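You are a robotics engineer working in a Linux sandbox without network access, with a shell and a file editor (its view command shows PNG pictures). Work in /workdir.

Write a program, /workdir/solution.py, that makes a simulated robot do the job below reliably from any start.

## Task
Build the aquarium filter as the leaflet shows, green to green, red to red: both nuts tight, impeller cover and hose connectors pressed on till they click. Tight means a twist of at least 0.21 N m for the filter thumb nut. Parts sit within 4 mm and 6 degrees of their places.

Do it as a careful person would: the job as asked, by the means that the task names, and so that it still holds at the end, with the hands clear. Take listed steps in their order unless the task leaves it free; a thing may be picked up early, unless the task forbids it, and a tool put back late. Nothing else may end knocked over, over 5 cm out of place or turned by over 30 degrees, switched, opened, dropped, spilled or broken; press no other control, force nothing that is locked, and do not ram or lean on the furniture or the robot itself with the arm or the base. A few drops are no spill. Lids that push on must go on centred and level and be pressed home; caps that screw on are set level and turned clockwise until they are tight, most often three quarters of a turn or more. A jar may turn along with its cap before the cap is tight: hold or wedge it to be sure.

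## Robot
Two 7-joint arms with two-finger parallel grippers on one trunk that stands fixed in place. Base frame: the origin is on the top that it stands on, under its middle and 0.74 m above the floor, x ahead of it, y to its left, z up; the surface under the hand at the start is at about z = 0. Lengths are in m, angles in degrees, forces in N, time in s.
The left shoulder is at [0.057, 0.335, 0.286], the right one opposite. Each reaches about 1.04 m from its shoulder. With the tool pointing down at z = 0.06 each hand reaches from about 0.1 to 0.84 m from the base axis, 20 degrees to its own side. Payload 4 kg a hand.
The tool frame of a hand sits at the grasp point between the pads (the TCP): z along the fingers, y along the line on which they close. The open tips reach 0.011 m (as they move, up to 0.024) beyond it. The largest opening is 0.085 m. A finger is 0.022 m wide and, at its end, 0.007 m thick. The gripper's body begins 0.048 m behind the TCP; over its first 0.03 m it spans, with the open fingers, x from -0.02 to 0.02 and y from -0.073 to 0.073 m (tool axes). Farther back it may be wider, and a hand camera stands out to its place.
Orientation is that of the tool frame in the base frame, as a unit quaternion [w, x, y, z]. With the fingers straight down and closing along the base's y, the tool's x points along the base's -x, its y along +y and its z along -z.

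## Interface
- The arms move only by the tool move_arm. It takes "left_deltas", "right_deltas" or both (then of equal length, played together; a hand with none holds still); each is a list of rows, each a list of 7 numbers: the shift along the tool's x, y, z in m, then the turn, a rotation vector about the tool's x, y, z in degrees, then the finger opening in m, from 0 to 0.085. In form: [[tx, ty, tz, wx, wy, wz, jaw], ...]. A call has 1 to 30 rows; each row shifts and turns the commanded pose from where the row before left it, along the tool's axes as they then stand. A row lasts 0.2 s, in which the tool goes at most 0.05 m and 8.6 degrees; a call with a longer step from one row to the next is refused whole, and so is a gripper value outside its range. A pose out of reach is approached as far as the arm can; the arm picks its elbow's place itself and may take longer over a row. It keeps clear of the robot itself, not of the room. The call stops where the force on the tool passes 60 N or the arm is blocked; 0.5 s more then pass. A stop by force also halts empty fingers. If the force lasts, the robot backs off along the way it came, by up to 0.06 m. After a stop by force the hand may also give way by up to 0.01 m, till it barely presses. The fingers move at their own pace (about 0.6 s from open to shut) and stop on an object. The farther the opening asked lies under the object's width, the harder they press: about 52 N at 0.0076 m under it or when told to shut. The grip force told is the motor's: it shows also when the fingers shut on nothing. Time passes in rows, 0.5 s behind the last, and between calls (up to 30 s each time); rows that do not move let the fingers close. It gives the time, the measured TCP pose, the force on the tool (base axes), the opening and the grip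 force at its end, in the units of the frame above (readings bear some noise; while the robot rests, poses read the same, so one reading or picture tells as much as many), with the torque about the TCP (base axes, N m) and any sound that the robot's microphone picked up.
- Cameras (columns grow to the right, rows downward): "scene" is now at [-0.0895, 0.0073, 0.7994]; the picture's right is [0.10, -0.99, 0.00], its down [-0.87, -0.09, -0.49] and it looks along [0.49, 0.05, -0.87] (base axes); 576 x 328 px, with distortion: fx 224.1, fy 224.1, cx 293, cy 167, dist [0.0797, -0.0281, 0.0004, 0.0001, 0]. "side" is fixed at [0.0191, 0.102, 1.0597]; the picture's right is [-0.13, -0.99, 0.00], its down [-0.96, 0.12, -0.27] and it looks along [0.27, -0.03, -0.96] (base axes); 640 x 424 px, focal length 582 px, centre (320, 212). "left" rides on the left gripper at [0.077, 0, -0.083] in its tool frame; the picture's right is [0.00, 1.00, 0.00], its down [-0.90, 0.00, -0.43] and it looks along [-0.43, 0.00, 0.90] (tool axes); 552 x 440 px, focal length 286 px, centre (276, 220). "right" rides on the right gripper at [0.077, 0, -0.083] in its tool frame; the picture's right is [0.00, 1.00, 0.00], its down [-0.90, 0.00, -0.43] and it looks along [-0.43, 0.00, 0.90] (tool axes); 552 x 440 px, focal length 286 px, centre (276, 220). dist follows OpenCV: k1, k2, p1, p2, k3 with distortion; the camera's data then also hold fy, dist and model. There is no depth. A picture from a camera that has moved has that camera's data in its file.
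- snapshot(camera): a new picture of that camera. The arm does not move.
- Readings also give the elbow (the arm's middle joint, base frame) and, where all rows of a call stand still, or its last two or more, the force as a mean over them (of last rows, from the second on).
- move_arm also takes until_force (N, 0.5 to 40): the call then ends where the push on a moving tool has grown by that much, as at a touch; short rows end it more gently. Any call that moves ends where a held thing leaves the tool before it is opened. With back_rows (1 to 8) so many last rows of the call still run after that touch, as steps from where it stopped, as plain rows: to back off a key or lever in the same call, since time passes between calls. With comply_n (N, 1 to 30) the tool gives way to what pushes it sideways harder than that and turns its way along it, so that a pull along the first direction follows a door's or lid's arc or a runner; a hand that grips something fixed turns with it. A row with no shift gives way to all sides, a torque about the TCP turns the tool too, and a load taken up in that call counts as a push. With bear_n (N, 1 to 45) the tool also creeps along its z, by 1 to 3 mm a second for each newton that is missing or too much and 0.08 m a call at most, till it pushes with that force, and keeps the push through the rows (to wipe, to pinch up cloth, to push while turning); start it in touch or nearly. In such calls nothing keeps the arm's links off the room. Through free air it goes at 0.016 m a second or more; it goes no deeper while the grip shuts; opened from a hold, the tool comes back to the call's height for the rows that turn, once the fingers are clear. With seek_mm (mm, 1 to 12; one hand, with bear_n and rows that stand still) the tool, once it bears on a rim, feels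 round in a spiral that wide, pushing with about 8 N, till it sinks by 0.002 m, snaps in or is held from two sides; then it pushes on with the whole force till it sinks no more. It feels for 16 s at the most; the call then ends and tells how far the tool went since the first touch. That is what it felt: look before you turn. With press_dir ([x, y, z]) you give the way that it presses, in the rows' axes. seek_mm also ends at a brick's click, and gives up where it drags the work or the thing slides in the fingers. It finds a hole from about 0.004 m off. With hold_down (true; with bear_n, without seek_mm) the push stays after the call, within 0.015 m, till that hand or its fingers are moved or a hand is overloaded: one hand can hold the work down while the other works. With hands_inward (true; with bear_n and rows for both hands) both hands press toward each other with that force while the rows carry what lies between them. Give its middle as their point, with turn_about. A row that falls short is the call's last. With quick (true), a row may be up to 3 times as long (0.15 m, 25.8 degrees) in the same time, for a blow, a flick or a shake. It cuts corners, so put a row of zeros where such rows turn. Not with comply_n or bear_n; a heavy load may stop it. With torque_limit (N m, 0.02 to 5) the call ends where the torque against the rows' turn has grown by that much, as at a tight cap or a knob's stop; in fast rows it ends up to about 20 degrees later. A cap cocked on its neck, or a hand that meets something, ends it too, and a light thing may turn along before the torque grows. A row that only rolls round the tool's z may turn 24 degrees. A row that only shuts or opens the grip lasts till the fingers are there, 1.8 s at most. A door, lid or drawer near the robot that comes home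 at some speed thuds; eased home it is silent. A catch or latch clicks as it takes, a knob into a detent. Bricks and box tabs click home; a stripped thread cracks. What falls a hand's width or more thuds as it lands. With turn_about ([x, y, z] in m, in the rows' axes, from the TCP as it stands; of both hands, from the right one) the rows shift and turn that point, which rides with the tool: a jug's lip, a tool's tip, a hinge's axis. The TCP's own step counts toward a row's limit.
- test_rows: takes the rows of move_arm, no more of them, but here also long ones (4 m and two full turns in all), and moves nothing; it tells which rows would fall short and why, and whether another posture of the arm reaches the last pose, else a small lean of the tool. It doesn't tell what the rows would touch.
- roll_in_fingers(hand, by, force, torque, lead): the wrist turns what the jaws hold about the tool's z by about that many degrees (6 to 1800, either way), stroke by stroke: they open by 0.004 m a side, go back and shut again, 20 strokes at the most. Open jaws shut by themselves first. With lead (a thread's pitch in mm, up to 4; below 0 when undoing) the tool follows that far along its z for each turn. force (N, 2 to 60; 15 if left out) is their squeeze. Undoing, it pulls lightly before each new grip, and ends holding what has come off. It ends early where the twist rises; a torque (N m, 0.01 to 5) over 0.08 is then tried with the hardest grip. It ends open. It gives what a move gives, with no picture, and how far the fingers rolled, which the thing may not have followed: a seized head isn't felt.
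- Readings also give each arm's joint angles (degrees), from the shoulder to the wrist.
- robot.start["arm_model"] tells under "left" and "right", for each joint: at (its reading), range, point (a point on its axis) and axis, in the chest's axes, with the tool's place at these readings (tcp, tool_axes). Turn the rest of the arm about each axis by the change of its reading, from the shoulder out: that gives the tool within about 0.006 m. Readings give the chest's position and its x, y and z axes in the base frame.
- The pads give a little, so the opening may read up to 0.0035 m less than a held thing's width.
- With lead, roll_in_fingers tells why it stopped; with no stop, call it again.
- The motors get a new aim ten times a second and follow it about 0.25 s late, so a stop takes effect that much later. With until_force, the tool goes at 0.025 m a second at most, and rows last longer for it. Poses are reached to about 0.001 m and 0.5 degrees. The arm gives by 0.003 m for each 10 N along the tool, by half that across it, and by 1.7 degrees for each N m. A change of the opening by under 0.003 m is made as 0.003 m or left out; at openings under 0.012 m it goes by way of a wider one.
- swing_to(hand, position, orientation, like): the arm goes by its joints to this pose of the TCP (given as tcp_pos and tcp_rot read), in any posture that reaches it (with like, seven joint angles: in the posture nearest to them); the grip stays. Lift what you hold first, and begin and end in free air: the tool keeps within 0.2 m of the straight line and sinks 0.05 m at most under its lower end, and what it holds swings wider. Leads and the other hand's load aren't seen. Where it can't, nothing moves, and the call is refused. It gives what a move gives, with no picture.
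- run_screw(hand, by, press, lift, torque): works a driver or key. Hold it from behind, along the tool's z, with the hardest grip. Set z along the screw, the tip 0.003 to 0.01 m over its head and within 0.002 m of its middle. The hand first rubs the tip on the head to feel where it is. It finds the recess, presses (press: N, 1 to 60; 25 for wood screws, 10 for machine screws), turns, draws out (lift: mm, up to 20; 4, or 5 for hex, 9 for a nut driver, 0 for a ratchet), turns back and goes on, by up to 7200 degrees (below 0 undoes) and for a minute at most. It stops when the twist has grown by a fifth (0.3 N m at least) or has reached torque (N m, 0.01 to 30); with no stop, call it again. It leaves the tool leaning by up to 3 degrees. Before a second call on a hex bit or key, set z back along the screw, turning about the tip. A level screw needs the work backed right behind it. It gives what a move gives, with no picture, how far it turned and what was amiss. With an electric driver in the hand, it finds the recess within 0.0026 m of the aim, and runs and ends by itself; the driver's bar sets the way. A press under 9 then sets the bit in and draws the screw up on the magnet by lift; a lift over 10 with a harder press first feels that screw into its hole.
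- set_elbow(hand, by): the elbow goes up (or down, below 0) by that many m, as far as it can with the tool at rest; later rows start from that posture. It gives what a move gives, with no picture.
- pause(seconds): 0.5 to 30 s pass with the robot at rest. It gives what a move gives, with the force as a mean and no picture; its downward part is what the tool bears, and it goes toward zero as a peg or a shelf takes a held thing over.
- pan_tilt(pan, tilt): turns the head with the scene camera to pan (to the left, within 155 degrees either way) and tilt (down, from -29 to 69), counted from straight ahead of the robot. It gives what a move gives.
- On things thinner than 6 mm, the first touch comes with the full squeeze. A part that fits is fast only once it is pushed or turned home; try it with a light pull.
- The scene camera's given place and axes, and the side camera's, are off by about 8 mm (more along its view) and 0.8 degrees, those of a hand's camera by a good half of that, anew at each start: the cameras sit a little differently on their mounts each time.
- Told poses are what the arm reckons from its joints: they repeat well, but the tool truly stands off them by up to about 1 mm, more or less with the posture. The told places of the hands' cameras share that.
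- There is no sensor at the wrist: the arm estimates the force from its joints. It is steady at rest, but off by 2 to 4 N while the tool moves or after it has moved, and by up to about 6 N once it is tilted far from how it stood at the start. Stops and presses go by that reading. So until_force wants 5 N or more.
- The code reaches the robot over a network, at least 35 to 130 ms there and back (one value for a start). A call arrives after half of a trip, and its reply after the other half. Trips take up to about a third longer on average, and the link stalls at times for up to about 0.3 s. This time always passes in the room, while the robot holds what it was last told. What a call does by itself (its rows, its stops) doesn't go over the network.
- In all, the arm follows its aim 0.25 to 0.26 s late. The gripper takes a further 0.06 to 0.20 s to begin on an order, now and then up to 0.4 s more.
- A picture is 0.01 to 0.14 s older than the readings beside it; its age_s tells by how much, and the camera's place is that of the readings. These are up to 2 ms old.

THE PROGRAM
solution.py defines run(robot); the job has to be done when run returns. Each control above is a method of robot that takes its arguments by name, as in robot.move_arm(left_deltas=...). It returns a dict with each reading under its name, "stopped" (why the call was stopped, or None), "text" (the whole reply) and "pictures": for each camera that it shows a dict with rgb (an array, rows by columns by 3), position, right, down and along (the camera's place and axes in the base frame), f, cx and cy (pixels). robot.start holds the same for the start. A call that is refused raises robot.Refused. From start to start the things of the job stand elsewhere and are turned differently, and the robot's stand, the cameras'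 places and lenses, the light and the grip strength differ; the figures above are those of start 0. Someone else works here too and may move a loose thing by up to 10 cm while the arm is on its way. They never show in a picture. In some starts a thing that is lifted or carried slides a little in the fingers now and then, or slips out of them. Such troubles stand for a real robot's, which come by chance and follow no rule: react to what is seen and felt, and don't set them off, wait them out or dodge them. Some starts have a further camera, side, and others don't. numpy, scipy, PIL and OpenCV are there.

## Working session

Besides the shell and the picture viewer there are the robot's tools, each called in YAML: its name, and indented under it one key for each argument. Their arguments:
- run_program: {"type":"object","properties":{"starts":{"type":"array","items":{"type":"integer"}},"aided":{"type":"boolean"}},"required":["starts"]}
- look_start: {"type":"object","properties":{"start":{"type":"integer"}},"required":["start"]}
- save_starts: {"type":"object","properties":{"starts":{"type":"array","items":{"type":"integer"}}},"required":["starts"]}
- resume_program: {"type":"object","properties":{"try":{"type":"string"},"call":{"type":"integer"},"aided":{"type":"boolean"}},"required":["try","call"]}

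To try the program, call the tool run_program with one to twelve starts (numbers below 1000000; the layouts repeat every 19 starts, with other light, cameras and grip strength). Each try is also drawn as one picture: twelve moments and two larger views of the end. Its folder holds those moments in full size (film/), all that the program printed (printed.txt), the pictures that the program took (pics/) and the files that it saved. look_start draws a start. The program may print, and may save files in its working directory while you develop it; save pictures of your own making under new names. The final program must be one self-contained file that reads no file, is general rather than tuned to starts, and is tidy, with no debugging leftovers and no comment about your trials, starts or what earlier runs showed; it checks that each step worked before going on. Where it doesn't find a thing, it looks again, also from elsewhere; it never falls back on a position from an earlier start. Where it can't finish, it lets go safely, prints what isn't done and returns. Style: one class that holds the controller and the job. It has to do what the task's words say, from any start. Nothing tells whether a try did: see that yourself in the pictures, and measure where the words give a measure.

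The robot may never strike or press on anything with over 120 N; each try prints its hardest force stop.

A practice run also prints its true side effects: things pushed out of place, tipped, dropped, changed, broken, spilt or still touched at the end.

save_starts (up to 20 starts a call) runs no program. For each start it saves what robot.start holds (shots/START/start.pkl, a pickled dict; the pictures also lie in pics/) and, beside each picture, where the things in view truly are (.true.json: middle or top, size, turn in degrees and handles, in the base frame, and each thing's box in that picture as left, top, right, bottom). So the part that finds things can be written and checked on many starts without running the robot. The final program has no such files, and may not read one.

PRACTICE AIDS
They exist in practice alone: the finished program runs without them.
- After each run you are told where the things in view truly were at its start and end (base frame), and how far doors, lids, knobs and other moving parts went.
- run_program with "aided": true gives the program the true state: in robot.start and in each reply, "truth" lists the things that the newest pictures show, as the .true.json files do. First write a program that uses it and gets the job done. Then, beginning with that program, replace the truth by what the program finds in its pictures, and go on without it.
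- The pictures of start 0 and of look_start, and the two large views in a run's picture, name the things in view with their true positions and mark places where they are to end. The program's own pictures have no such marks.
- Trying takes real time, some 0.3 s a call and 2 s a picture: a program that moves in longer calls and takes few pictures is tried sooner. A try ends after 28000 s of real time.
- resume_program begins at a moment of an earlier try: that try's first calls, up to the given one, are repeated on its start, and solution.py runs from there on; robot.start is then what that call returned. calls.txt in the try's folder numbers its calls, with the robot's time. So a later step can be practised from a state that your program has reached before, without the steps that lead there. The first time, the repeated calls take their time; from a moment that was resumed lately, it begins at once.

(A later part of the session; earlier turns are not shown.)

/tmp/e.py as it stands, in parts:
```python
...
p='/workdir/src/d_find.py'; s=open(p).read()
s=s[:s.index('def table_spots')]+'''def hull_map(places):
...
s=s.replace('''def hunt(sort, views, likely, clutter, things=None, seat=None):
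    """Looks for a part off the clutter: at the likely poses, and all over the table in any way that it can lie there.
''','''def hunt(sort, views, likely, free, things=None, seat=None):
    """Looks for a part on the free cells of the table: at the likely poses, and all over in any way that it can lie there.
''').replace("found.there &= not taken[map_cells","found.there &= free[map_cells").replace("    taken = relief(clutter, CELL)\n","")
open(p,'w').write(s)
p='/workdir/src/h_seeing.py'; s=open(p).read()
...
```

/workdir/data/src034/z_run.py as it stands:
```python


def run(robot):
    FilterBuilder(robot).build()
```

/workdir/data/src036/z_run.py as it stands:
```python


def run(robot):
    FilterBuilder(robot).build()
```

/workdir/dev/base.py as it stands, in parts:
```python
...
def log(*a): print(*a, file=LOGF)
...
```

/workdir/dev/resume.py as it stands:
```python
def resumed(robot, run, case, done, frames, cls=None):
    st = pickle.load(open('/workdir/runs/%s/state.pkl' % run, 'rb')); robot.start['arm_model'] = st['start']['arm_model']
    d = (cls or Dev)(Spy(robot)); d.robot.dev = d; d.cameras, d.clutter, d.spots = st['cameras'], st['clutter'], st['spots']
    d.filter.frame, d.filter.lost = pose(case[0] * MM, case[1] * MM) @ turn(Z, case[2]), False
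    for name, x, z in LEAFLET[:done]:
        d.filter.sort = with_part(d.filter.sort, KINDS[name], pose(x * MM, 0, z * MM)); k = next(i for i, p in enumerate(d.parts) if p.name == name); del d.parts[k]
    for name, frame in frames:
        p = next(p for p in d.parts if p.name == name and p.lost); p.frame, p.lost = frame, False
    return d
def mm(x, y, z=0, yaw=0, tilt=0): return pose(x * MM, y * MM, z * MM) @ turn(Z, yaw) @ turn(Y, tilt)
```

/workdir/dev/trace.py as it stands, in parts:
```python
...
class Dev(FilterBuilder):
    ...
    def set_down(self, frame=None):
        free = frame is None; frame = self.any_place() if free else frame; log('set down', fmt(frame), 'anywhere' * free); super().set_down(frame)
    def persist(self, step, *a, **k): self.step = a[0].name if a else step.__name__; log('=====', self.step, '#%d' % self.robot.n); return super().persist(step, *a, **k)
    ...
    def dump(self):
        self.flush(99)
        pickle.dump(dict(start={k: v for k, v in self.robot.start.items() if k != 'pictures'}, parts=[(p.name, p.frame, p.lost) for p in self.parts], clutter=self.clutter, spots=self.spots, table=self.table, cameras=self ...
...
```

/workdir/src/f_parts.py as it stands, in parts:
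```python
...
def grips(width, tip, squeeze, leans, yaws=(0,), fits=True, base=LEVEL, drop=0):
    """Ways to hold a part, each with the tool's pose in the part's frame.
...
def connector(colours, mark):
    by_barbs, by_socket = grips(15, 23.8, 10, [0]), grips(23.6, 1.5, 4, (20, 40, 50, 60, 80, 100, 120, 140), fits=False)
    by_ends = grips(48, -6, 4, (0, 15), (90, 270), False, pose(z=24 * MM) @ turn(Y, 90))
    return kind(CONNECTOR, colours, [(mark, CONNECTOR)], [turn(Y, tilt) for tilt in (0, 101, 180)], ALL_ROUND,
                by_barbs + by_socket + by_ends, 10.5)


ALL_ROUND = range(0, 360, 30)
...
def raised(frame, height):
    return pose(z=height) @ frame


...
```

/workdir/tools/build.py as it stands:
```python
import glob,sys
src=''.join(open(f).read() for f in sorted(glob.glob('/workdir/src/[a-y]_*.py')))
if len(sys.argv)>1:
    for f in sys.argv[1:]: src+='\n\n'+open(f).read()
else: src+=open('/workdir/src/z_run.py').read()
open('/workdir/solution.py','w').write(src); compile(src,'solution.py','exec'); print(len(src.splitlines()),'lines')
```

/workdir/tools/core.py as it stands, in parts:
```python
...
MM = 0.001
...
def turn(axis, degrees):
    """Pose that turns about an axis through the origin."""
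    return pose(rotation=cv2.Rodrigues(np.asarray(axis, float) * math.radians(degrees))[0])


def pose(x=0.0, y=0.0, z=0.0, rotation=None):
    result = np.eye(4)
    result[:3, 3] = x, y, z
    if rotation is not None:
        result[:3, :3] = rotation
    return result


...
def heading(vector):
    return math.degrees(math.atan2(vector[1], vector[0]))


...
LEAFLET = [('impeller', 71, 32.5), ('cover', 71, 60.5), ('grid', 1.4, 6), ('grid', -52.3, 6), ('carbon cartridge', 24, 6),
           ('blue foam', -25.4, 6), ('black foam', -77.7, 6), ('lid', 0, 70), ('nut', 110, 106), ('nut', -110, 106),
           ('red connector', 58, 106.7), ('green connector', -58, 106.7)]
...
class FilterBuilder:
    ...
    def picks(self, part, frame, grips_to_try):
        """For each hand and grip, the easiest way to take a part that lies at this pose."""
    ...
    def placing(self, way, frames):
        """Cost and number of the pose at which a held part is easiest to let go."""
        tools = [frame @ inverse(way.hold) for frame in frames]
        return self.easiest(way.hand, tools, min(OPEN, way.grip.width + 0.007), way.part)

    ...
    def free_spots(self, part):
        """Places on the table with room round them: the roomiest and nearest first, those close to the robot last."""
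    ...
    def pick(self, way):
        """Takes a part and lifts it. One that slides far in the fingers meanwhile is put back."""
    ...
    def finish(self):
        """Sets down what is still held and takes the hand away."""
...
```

```bash
cd /workdir && cat > dev/exp8.py <<'E'
def run(robot):
    d = resumed(robot, '037_start1026', (227, -63, -73), 10, [])
    d.cameras, d.clutter, d.spots = {}, d.clutter[:0], d.spots[:0]
    try:
        d.persist(d.get_ready)
        for name, x, z in LEAFLET[10:]:
            d.persist(d.install, next(p for p in d.parts if p.name == name), pose(x * MM, 0, z * MM), tries=3)
    except Exception: log(traceback.format_exc()); print(traceback.format_exc()[-500:])
    d.finish(); d.robot.snapshot(camera='scene')
    log('FINAL', ' '.join('%s(%.1f %.1f %.1f t%.0f)' % (k[0][:5], *v[:4]) for k, v in d.robot.inside.items()))
    log('END', d.setbacks); print(d.setbacks); d.dump()
E
python3 tools/build.py dev/base.py dev/trace.py dev/resume.py dev/exp8.py
```

```text
2326 lines
```

resume_program:
  try: "036_start1023"
  call: 457
  aided: true

```text
start 1023: the program ran to its end; ended at 1559 s after 243 calls; force stops 0; side effects: none; picture: runs/038_start1023/film.png
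truly, at the start (base frame, m): filter case middle [0.226, -0.065, 0.06], turned -73.0 degrees; filter impeller middle [0.373, -0.013, 0.022], turned 45.0 degrees; filter grid middle [0.283, 0.254, 0.05], turned -89.0 degrees; filter grid middle [0.283, 0.209, 0.05], turned -89.0 degrees; black filter foam middle [0.431, 0.21, 0.045], turned -169.0 degrees; blue filter foam middle [0.086, 0.156, 0.045], turned 28.0 degrees; carbon cartridge middle [0.449, 0.067, 0.045], turned -112.0 degrees; filter lid middle [0.252, -0.41, 0.028], turned -180.0 degrees; impeller cover middle [0.27, -0.307, 0.017], turned -119.0 degrees; filter thumb nut middle [0.397, -0.232, 0.009], turned -128.0 degrees; filter thumb nut middle [0.205, -0.272, 0.009], turned 145.0 degrees; green hose connector middle [0.466, -0.064, 0.011], turned -31.0 degrees; red hose connector middle [0.463, -0.267, 0.011], turned -131.0 degrees; aquarium filter leaflet middle [0.635, -0.097, 0.133], turned -89.0 degrees; drip stand middle [0.283, 0.204, 0.013], turned -89.0 degrees
truly, at the end (base frame, m): filter case middle [0.226, -0.065, 0.06], turned -73.0 degrees; filter impeller middle [0.247, -0.132, 0.054], turned 47.0 degrees; filter grid middle [0.227, -0.066, 0.051], turned -73.0 degrees; filter grid middle [0.211, -0.014, 0.051], turned -72.0 degrees; black filter foam middle [0.205, 0.01, 0.051], turned 108.0 degrees; blue filter foam middle [0.219, -0.041, 0.051], turned 107.0 degrees; carbon cartridge middle [0.233, -0.088, 0.051], turned -73.0 degrees; filter lid middle [0.227, -0.065, 0.098], turned -73.0 degrees; impeller cover middle [0.247, -0.132, 0.077], turned -139.0 degrees; filter thumb nut middle [0.259, -0.17, 0.115], turned -67.0 degrees; filter thumb nut middle [0.194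, 0.041, 0.114], turned 111.0 degrees; green hose connector middle [0.21, -0.009, 0.13], turned 146.0 degrees; red hose connector middle [0.244, -0.12, 0.13], turned -35.0 degrees; drip stand middle [0.283, 0.204, 0.013], turned -89.0 degrees; fountain motor base middle [0.32, 0.72, 0.051], turned -90.0 degrees
[]
```

```bash
cd /workdir; grep -vE "^   (#|at)" runs/038*/log.txt | cut -c1-220 | head -60
```

```text
===== get_ready #0
calib (1.27 -0.41 -5.32 | -0.32 0.09 -0.00) [1.34 1.29 1.27]
calib (-3.00 2.12 -12.02 | -0.20 -0.76 -0.38) [0.98 0.96 0.91]
stock 12s stand [283.0 205.1 0.0 yaw -89.3 tilt 0.0] ERR -0.0 1.1 -0.0 tilt 0/0; red connector [503.1 -331.8 15.8 yaw 7.3 tilt 95.4] ERR -0.4 0.0 1.5 tilt 95/91; green connector [445.1 -51.5 15.8 yaw 148.5 tilt 99.9] ERR
===== red connector #57
pick red connector right lean 80 w24 cost 2.3 cpu 18
track red connector score 0.64 fill 0.93 n 84 (-0.25 -0.18 -0.40 | 0.40 2.30 -0.03) [503.5 -331.9 15.6 yaw -174.3 tilt 93.1] ERR -0.0 -0.2 2.3 tilt 93/91 flip -0.31
track red connector score 0.71 fill 0.90 n 105 (-0.77 0.14 -0.45 | 0.37 1.25 -0.01) [504.0 -331.6 15.0 yaw -177.3 tilt 91.9] ERR 0.4 -0.2 2.3 tilt 92/91 flip -0.54
load red connector score 0.81 fill 0.68 n 90 tries 1 change (-0.61 -0.03 2.22 | -0.02 0.28 0.36) ERR 0.5 0.2 0.3 tilt 92/91
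set down [460.0 -403.6 15.8 yaw 88.6 tilt 101.0] 
convey True cpu 0.1
load red connector score 0.80 fill 0.78 n 90 tries 1 change (-0.13 -0.01 0.16 | -0.01 0.05 0.10) ERR -0.1 -0.4 0.9 tilt 101/100
   TRUTH #79 red hose connector now [0.459, -0.379, 0.011] 50.0 101 was [0.48, -0.336, 0.012]
pick red connector right lean 60 w24 cost 1.2 cpu 20
track red connector score 0.74 fill 0.99 n 104 (-0.02 -0.74 0.53 | -0.20 -1.25 0.04) [459.3 -403.0 15.7 yaw 88.6 tilt 102.3] ERR 0.3 -0.6 -0.4 tilt 102/101 flip -0.48
track red connector score 0.80 fill 0.92 n 112 (0.37 -0.06 -0.22 | 0.14 0.13 -0.02) [459.2 -403.2 16.2 yaw 88.6 tilt 102.1] ERR 0.2 -0.7 0.2 tilt 102/101 flip -0.49
load red connector score 0.66 fill 0.54 n 86 tries 1 change (-0.53 -0.14 -0.43 | -0.11 0.46 -0.53) ERR 0.5 0.5 0.5 tilt 102/101
set down [400.0 -410.0 0.0 yaw -89.7 tilt 0.0] 
convey True cpu 0.0
load red connector score 0.71 fill 0.65 n 89 tries 1 change (0.06 0.04 0.01 | -0.01 0.12 -0.03) ERR -0.8 -0.9 0.5 tilt 0/1
   TRUTH #103 red hose connector now [0.4, -0.41, 0.024] -82.0 0 was [0.459, -0.379, 0.011]
pick red connector right lean 0 fits cost 1.5 cpu 21
track red connector score 0.74 fill 0.81 n 75 (0.17 -0.14 -0.05 | 0.00 0.00 0.00) [399.8 -409.8 -0.0 yaw -179.7 tilt 0.0] ERR -0.2 0.2 -0.0 tilt 0/0 flip -0.39
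track red connector score 0.73 fill 0.77 n 96 (-0.30 -0.08 -0.08 | 0.00 0.01 -0.00) [400.1 -409.8 -0.1 yaw -179.7 tilt 0.0] ERR 0.1 0.2 -0.1 tilt 0/0 flip -0.49
load red connector score 0.61 fill 0.71 n 67 tries 1 change (-0.15 -0.02 -0.56 | -0.01 0.46 0.00) ERR 0.1 0.3 0.3 tilt 1/0
convey True cpu 0.1
load red connector score 0.52 fill 0.86 n 67 tries 2 change (-0.17 0.03 0.08 | -0.08 0.51 0.00) ERR 0.3 0.4 0.3 tilt 0/1
track case score 0.66 fill 0.97 n 462 (0.41 -0.17 0.34 | -0.12 -0.02 -0.08) [226.6 -64.6 0.3 yaw -73.0 tilt 0.2] ERR 0.7 0.5 0.3 tilt 0/0 
load red connector score 0.44 fill 0.87 n 67 tries 2 change (-0.05 -0.02 0.13 | 0.03 0.06 -0.00) ERR 0.2 0.5 0.2 tilt 0/1
track case score 0.68 fill 0.95 n 392 (0.12 -0.17 0.24 | -0.09 -0.03 -0.07) [226.4 -64.7 0.2 yaw -73.0 tilt 0.3] ERR 0.7 0.4 0.2 tilt 0/0 
   TRUTH #151 red hose connector now [0.244, -0.12, 0.13] -35.0 0 was [0.4, -0.41, 0.024]
===== green connector #153
pick green connector right lean 140 w24 cost 1.3 cpu 26
track green connector score 0.73 fill 0.85 n 101 (0.37 -0.21 0.01 | 0.42 -2.36 -0.07) [445.3 -51.4 16.1 yaw -31.1 tilt 102.2] ERR -0.6 0.5 0.1 tilt 102/101 flip -0.42
track green connector score 0.74 fill 0.54 n 101 (0.47 -0.02 -0.82 | -0.18 0.39 0.03) [444.7 -51.0 16.4 yaw -31.2 tilt 101.8] ERR -1.2 0.8 0.5 tilt 102/101 flip -0.39
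load green connector score 0.57 fill 0.23 n 84 tries 2 change (-1.72 0.02 1.22 | 0.00 9.05 0.02) ERR -1.9 1.7 -3.2 tilt 111/101 BAD
set down [411.8 -70.4 15.8 yaw 120.0 tilt 101.0] 
convey True cpu 0.1
load green connector score 0.66 fill 0.19 n 75 tries 1 change (0.12 0.03 -0.08 | 0.01 -0.66 0.03) ERR 0.9 -1.5 0.8 tilt 100/100
   TRUTH #175 green hose connector now [0.4, -0.047, 0.011] 80.0 101 was [0.466, -0.064, 0.011]
pick green connector right lean 60 w24 cost 1.3 cpu 28
track green connector score 0.67 fill 0.98 n 103 (-0.26 2.46 1.58 | 1.30 -2.14 -0.24) [413.2 -67.9 15.2 yaw 121.1 tilt 103.1] ERR 1.0 -0.9 -1.2 tilt 103/101 flip -0.47
track green connector score 0.70 fill 0.85 n 112 (0.17 0.02 -0.58 | 0.09 0.38 -0.01) [413.4 -68.3 16.1 yaw 121.2 tilt 102.8] ERR 1.2 -1.3 -0.2 tilt 103/101 flip -0.47
load green connector score 0.64 fill 0.34 n 86 tries 1 change (-0.98 -0.02 -0.84 | -0.03 0.77 -0.14) ERR 1.1 -1.7 -0.1 tilt 102/101
set down [400.0 -20.0 0.0 yaw 120.0 tilt 0.0] 
convey True cpu 0.1
load green connector score 0.60 fill 0.39 n 85 tries 1 change (0.06 -0.00 -0.07 | 0.01 0.24 0.04) ERR 0.1 -0.4 -1.1 tilt 0/1
   TRUTH #204 green hose connector now [0.4, -0.02, 0.024] 129.0 0 was [0.4, -0.047, 0.011]
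pick green connector right lean 0 fits cost 1.1 cpu 29
track green connector score 0.66 fill 0.90 n 75 (0.09 0.56 -0.20 | 0.01 0.00 -0.00) [400.2 -20.5 -0.2 yaw -150.0 tilt 0.0] ERR 0.2 -0.6 -0.2 tilt 0/0 flip -0.33
track green connector score 0.68 fill 0.88 n 96 (0.15 0.23 -0.14 | 0.01 0.01 -0.00) [400.2 -20.8 -0.1 yaw -150.0 tilt 0.0] ERR 0.2 -0.8 -0.1 tilt 0/0 flip -0.46
load green connector score 0.57 fill 0.62 n 67 tries 1 change (-0.16 0.09 -0.60 | -0.08 0.47 0.00) ERR 0.4 0.0 0.6 tilt 0/0
convey True cpu 0.0
load green connector score 0.49 fill 0.70 n 67 tries 2 change (-0.21 -0.02 -0.42 | 0.06 0.69 -0.00) ERR 0.2 -0.0 0.6 tilt 0/1
track case score 0.68 fill 0.99 n 498 (0.13 -0.16 0.65 | -0.04 -0.03 0.05) [226.3 -64.9 0.7 yaw -73.0 tilt 0.3] ERR 0.6 0.3 0.7 tilt 0/0 
load green connector score 0.39 fill 0.75 n 67 tries 2 change (-0.05 0.06 -0.81 | -0.04 0.22 0.00) ERR 0.3 0.4 1.0 tilt 0/1
track case score 0.68 fill 0.98 n 438 (-0.08 0.31 0.78 | -0.03 -0.04 0.02) [226.6 -64.7 0.8 yaw -73.0 tilt 0.4] ERR 0.9 0.5 0.8 tilt 0/0 
   TRUTH #239 green hose connector now [0.21, -0.009, 0.13] 146.0 1 was [0.4, -0.02, 0.024]
FINAL impel(70.2 0.5 54.0 t0) grid(1.2 0.7 51.0 t0) grid(-53.2 0.6 51.0 t0) black(-77.9 1.8 51.0 t0) blue (-25.0 0.3 51.0 t0) carbo(24.0 -0.0 51.0 t0) lid(0.3 1.0 98.0 t0) cover(70.2 0.5 77.0 t0) nut(110.1 0.9 115.0 t0) 
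END []
```

```bash
cd /workdir && sed -i 's/(20, 40, 50, 60, 80, 100, 120, 140)/(20, 40, 50, 60, 80, 100, 120)/' src/f_parts.py && python3 - <<'E'
s=open('dev/exp8.py').read()
s=s.replace('''        for name, x, z in LEAFLET[10:]:
''','''        for name, x, z in LEAFLET[10:]:
            p = next(p for p in d.parts if p.name == name); w = d.picks(p, p.frame, grips(23.6, 1.5, 4, [140], fits=False))[0]; d.pick(w)
            level = turn(Z, 90 - heading(w.hold[1])); F = [pose(*s) @ turn(Z, y) @ p.sort.rests[2] @ level for s in d.free_spots(p)[:3] for y in ALL_ROUND]
            k = d.placing(w, [raised(f, 0.003) for f in F])[1]; d.set_down(F[k]); p.lost = True; log('INVERTED')
''')
open('dev/exp8.py','w').write(s)
E
python3 tools/build.py dev/base.py dev/trace.py dev/resume.py dev/exp8.py
```

```text
2329 lines
```

resume_program:
  try: "036_start1023"
  call: 457
  aided: true

```text
start 1023: the program ran to its end; ended at 1250 s after 59 calls; force stops 0; side effects: none; picture: runs/039_start1023/film.png
truly, at the start (base frame, m): filter case middle [0.226, -0.065, 0.06], turned -73.0 degrees; filter impeller middle [0.373, -0.013, 0.022], turned 45.0 degrees; filter grid middle [0.283, 0.254, 0.05], turned -89.0 degrees; filter grid middle [0.283, 0.209, 0.05], turned -89.0 degrees; black filter foam middle [0.431, 0.21, 0.045], turned -169.0 degrees; blue filter foam middle [0.086, 0.156, 0.045], turned 28.0 degrees; carbon cartridge middle [0.449, 0.067, 0.045], turned -112.0 degrees; filter lid middle [0.252, -0.41, 0.028], turned -180.0 degrees; impeller cover middle [0.27, -0.307, 0.017], turned -119.0 degrees; filter thumb nut middle [0.397, -0.232, 0.009], turned -128.0 degrees; filter thumb nut middle [0.205, -0.272, 0.009],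 turned 145.0 degrees; green hose connector middle [0.466, -0.064, 0.011], turned -31.0 degrees; red hose connector middle [0.463, -0.267, 0.011], turned -131.0 degrees; aquarium filter leaflet middle [0.635, -0.097, 0.133], turned -89.0 degrees; drip stand middle [0.283, 0.204, 0.013], turned -89.0 degrees
truly, at the end (base frame, m): filter case middle [0.226, -0.065, 0.06], turned -73.0 degrees; filter lid middle [0.227, -0.065, 0.098], turned -73.0 degrees; filter thumb nut middle [0.259, -0.17, 0.115], turned -67.0 degrees; filter thumb nut middle [0.194, 0.041, 0.114], turned 111.0 degrees; green hose connector middle [0.466, -0.064, 0.011], turned -31.0 degrees; red hose connector middle [0.48, -0.336, 0.012], turned 108.0 degrees
Traceback (most recent call last):
  File "solution.py", line 2322, in run
    p = next(p for p in d.parts if p.name == name); w = d.picks(p, p.frame, grips(23.6, 1.5, 4, [140], fits=False))[0]; d.pick(w)
                                                        ~~~~~~~~~~~~~~~~~~~~~~~~~~~~~~~~~~~~~~~~~~~~~~~~~~~~~~~~~~~^^^
IndexError: list index out of range

[]
```

```bash
cd /workdir; grep -E "^(pick|set down|SETB|INVERT|stock|=====|   TRUTH|FINAL|track.*tilt 1[78])" runs/039*/log.txt | cut -c1-200 | head -60
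```

```text
===== get_ready #0
stock 12s stand [283.0 205.2 0.0 yaw -89.4 tilt 0.0] ERR -0.0 1.2 -0.0 tilt 0/0; red connector [503.0 -331.3 15.8 yaw 9.2 tilt 96.0] ERR -0.4 0.1 1.2 tilt 96/91; green connector [444.8 -51.4 15.8 yaw 
FINAL lid(0.3 1.0 98.0 t0) nut(110.1 0.9 115.0 t0) nut(-110.7 0.4 114.0 t0)
```

```bash
cd /workdir && sed -i 's/\[140\], fits=False))\[0\]/[122, 140], fits=False))[0]/; s/LEAFLET\[10:\]/LEAFLET[:9:-1]/' dev/exp8.py && python3 tools/build.py dev/base.py dev/trace.py dev/resume.py dev/exp8.py
```

```text
2329 lines
```

resume_program:
  try: "036_start1023"
  call: 457
  aided: true

```text
start 1023: the program ran to its end; ended at 1573 s after 216 calls; force stops 0; side effects: none; picture: runs/040_start1023/film.png
truly, at the start (base frame, m): filter case middle [0.226, -0.065, 0.06], turned -73.0 degrees; filter impeller middle [0.373, -0.013, 0.022], turned 45.0 degrees; filter grid middle [0.283, 0.254, 0.05], turned -89.0 degrees; filter grid middle [0.283, 0.209, 0.05], turned -89.0 degrees; black filter foam middle [0.431, 0.21, 0.045], turned -169.0 degrees; blue filter foam middle [0.086, 0.156, 0.045], turned 28.0 degrees; carbon cartridge middle [0.449, 0.067, 0.045], turned -112.0 degrees; filter lid middle [0.252, -0.41, 0.028], turned -180.0 degrees; impeller cover middle [0.27, -0.307, 0.017], turned -119.0 degrees; filter thumb nut middle [0.397, -0.232, 0.009], turned -128.0 degrees; filter thumb nut middle [0.205, -0.272, 0.009], turned 145.0 degrees; green hose connector middle [0.466, -0.064, 0.011], turned -31.0 degrees; red hose connector middle [0.463, -0.267, 0.011], turned -131.0 degrees; aquarium filter leaflet middle [0.635, -0.097, 0.133], turned -89.0 degrees; drip stand middle [0.283,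 0.204, 0.013], turned -89.0 degrees
truly, at the end (base frame, m): filter case middle [0.226, -0.065, 0.06], turned -73.0 degrees; filter lid middle [0.227, -0.065, 0.098], turned -73.0 degrees; filter thumb nut middle [0.259, -0.17, 0.115], turned -67.0 degrees; filter thumb nut middle [0.194, 0.041, 0.114], turned 111.0 degrees; green hose connector middle [0.21, -0.009, 0.13], turned 67.0 degrees; red hose connector middle [0.48, -0.336, 0.012], turned 108.0 degrees; drip stand middle [0.283, 0.204, 0.013], turned -89.0 degrees
Traceback (most recent call last):
  File "solution.py", line 2322, in run
    p = next(p for p in d.parts if p.name == name); w = d.picks(p, p.frame, grips(23.6, 1.5, 4, [122, 140], fits=False))[0]; d.pick(w)
                                                        ~~~~~~~~~~~~~~~~~~~~~~~~~~~~~~~~~~~~~~~~~~~~~~~~~~~~~~~~~~~~~~~~^^^
IndexError: list index out of range

[]
```

```bash
cd /workdir; grep -E "^(pick|set down|SETB|INVERT|stock|=====|   TRUTH|FINAL|track.*tilt 1[78])" runs/040*/log.txt | cut -c1-200 | head -60
```

```text
===== get_ready #0
stock 12s stand [283.0 204.9 -0.0 yaw -89.4 tilt 0.0] ERR 0.0 0.9 -0.0 tilt 0/0; red connector [503.1 -331.6 15.8 yaw 8.0 tilt 95.9] ERR -0.4 0.1 1.3 tilt 96/91; green connector [445.0 -51.4 15.8 yaw 
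pick green connector left lean 122 w24 cost 1.3 cpu 17
set down [400.0 10.0 48.0 yaw -120.0 tilt 180.0] 
   TRUTH #79 green hose connector now [0.4, 0.01, 0.024] 60.0 180 was [0.466, -0.064, 0.011]
INVERTED
===== green connector #81
stock 9s green connector [399.3 10.2 48.0 yaw 90.0 tilt 178.9] ERR -0.6 -0.2 0.0 tilt 179/180;
stock 7s green connector [399.4 9.8 48.0 yaw 90.0 tilt 179.3] ERR -0.5 -0.5 0.0 tilt 179/180;
pick green connector left lean 120 w24 cost 1.9 cpu 36
track green connector score 0.87 fill 0.61 n 52 (-0.29 -0.02 -0.20 | 0.23 0.61 -0.00) [399.5 10.0 48.2 yaw -120.0 tilt 178.7] ERR -0.4 -0.5 0.2 tilt 179/180 flip -0.43
track green connector score 0.84 fill 0.49 n 100 (-0.45 -0.25 -0.51 | -0.86 -0.17 -0.01) [400.0 10.3 48.5 yaw -120.0 tilt 179.2] ERR -0.2 -0.0 0.5 tilt 179/180 flip -0.60
set down [400.0 -73.6 15.8 yaw -90.0 tilt 101.0] 
   TRUTH #139 green hose connector now [0.399, -0.049, 0.011] 130.0 101 was [0.4, 0.01, 0.024]
pick green connector left lean 60 w24 cost 1.2 cpu 37
set down [430.0 -140.0 0.0 yaw -90.0 tilt 0.0] 
   TRUTH #164 green hose connector now [0.431, -0.14, 0.024] 81.0 0 was [0.399, -0.049, 0.011]
pick green connector left lean 0 fits cost 1.2 cpu 38
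   TRUTH #212 green hose connector now [0.21, -0.009, 0.13] 67.0 0 was [0.431, -0.14, 0.024]
FINAL lid(0.3 1.0 98.0 t0) nut(110.1 0.9 115.0 t0) nut(-110.7 0.4 114.0 t0) green(-58.2 1.1 130.0 t0)
```

```bash
cd /workdir; python3 tools/build.py dev/base.py dev/trace.py
```

```text
2301 lines
```

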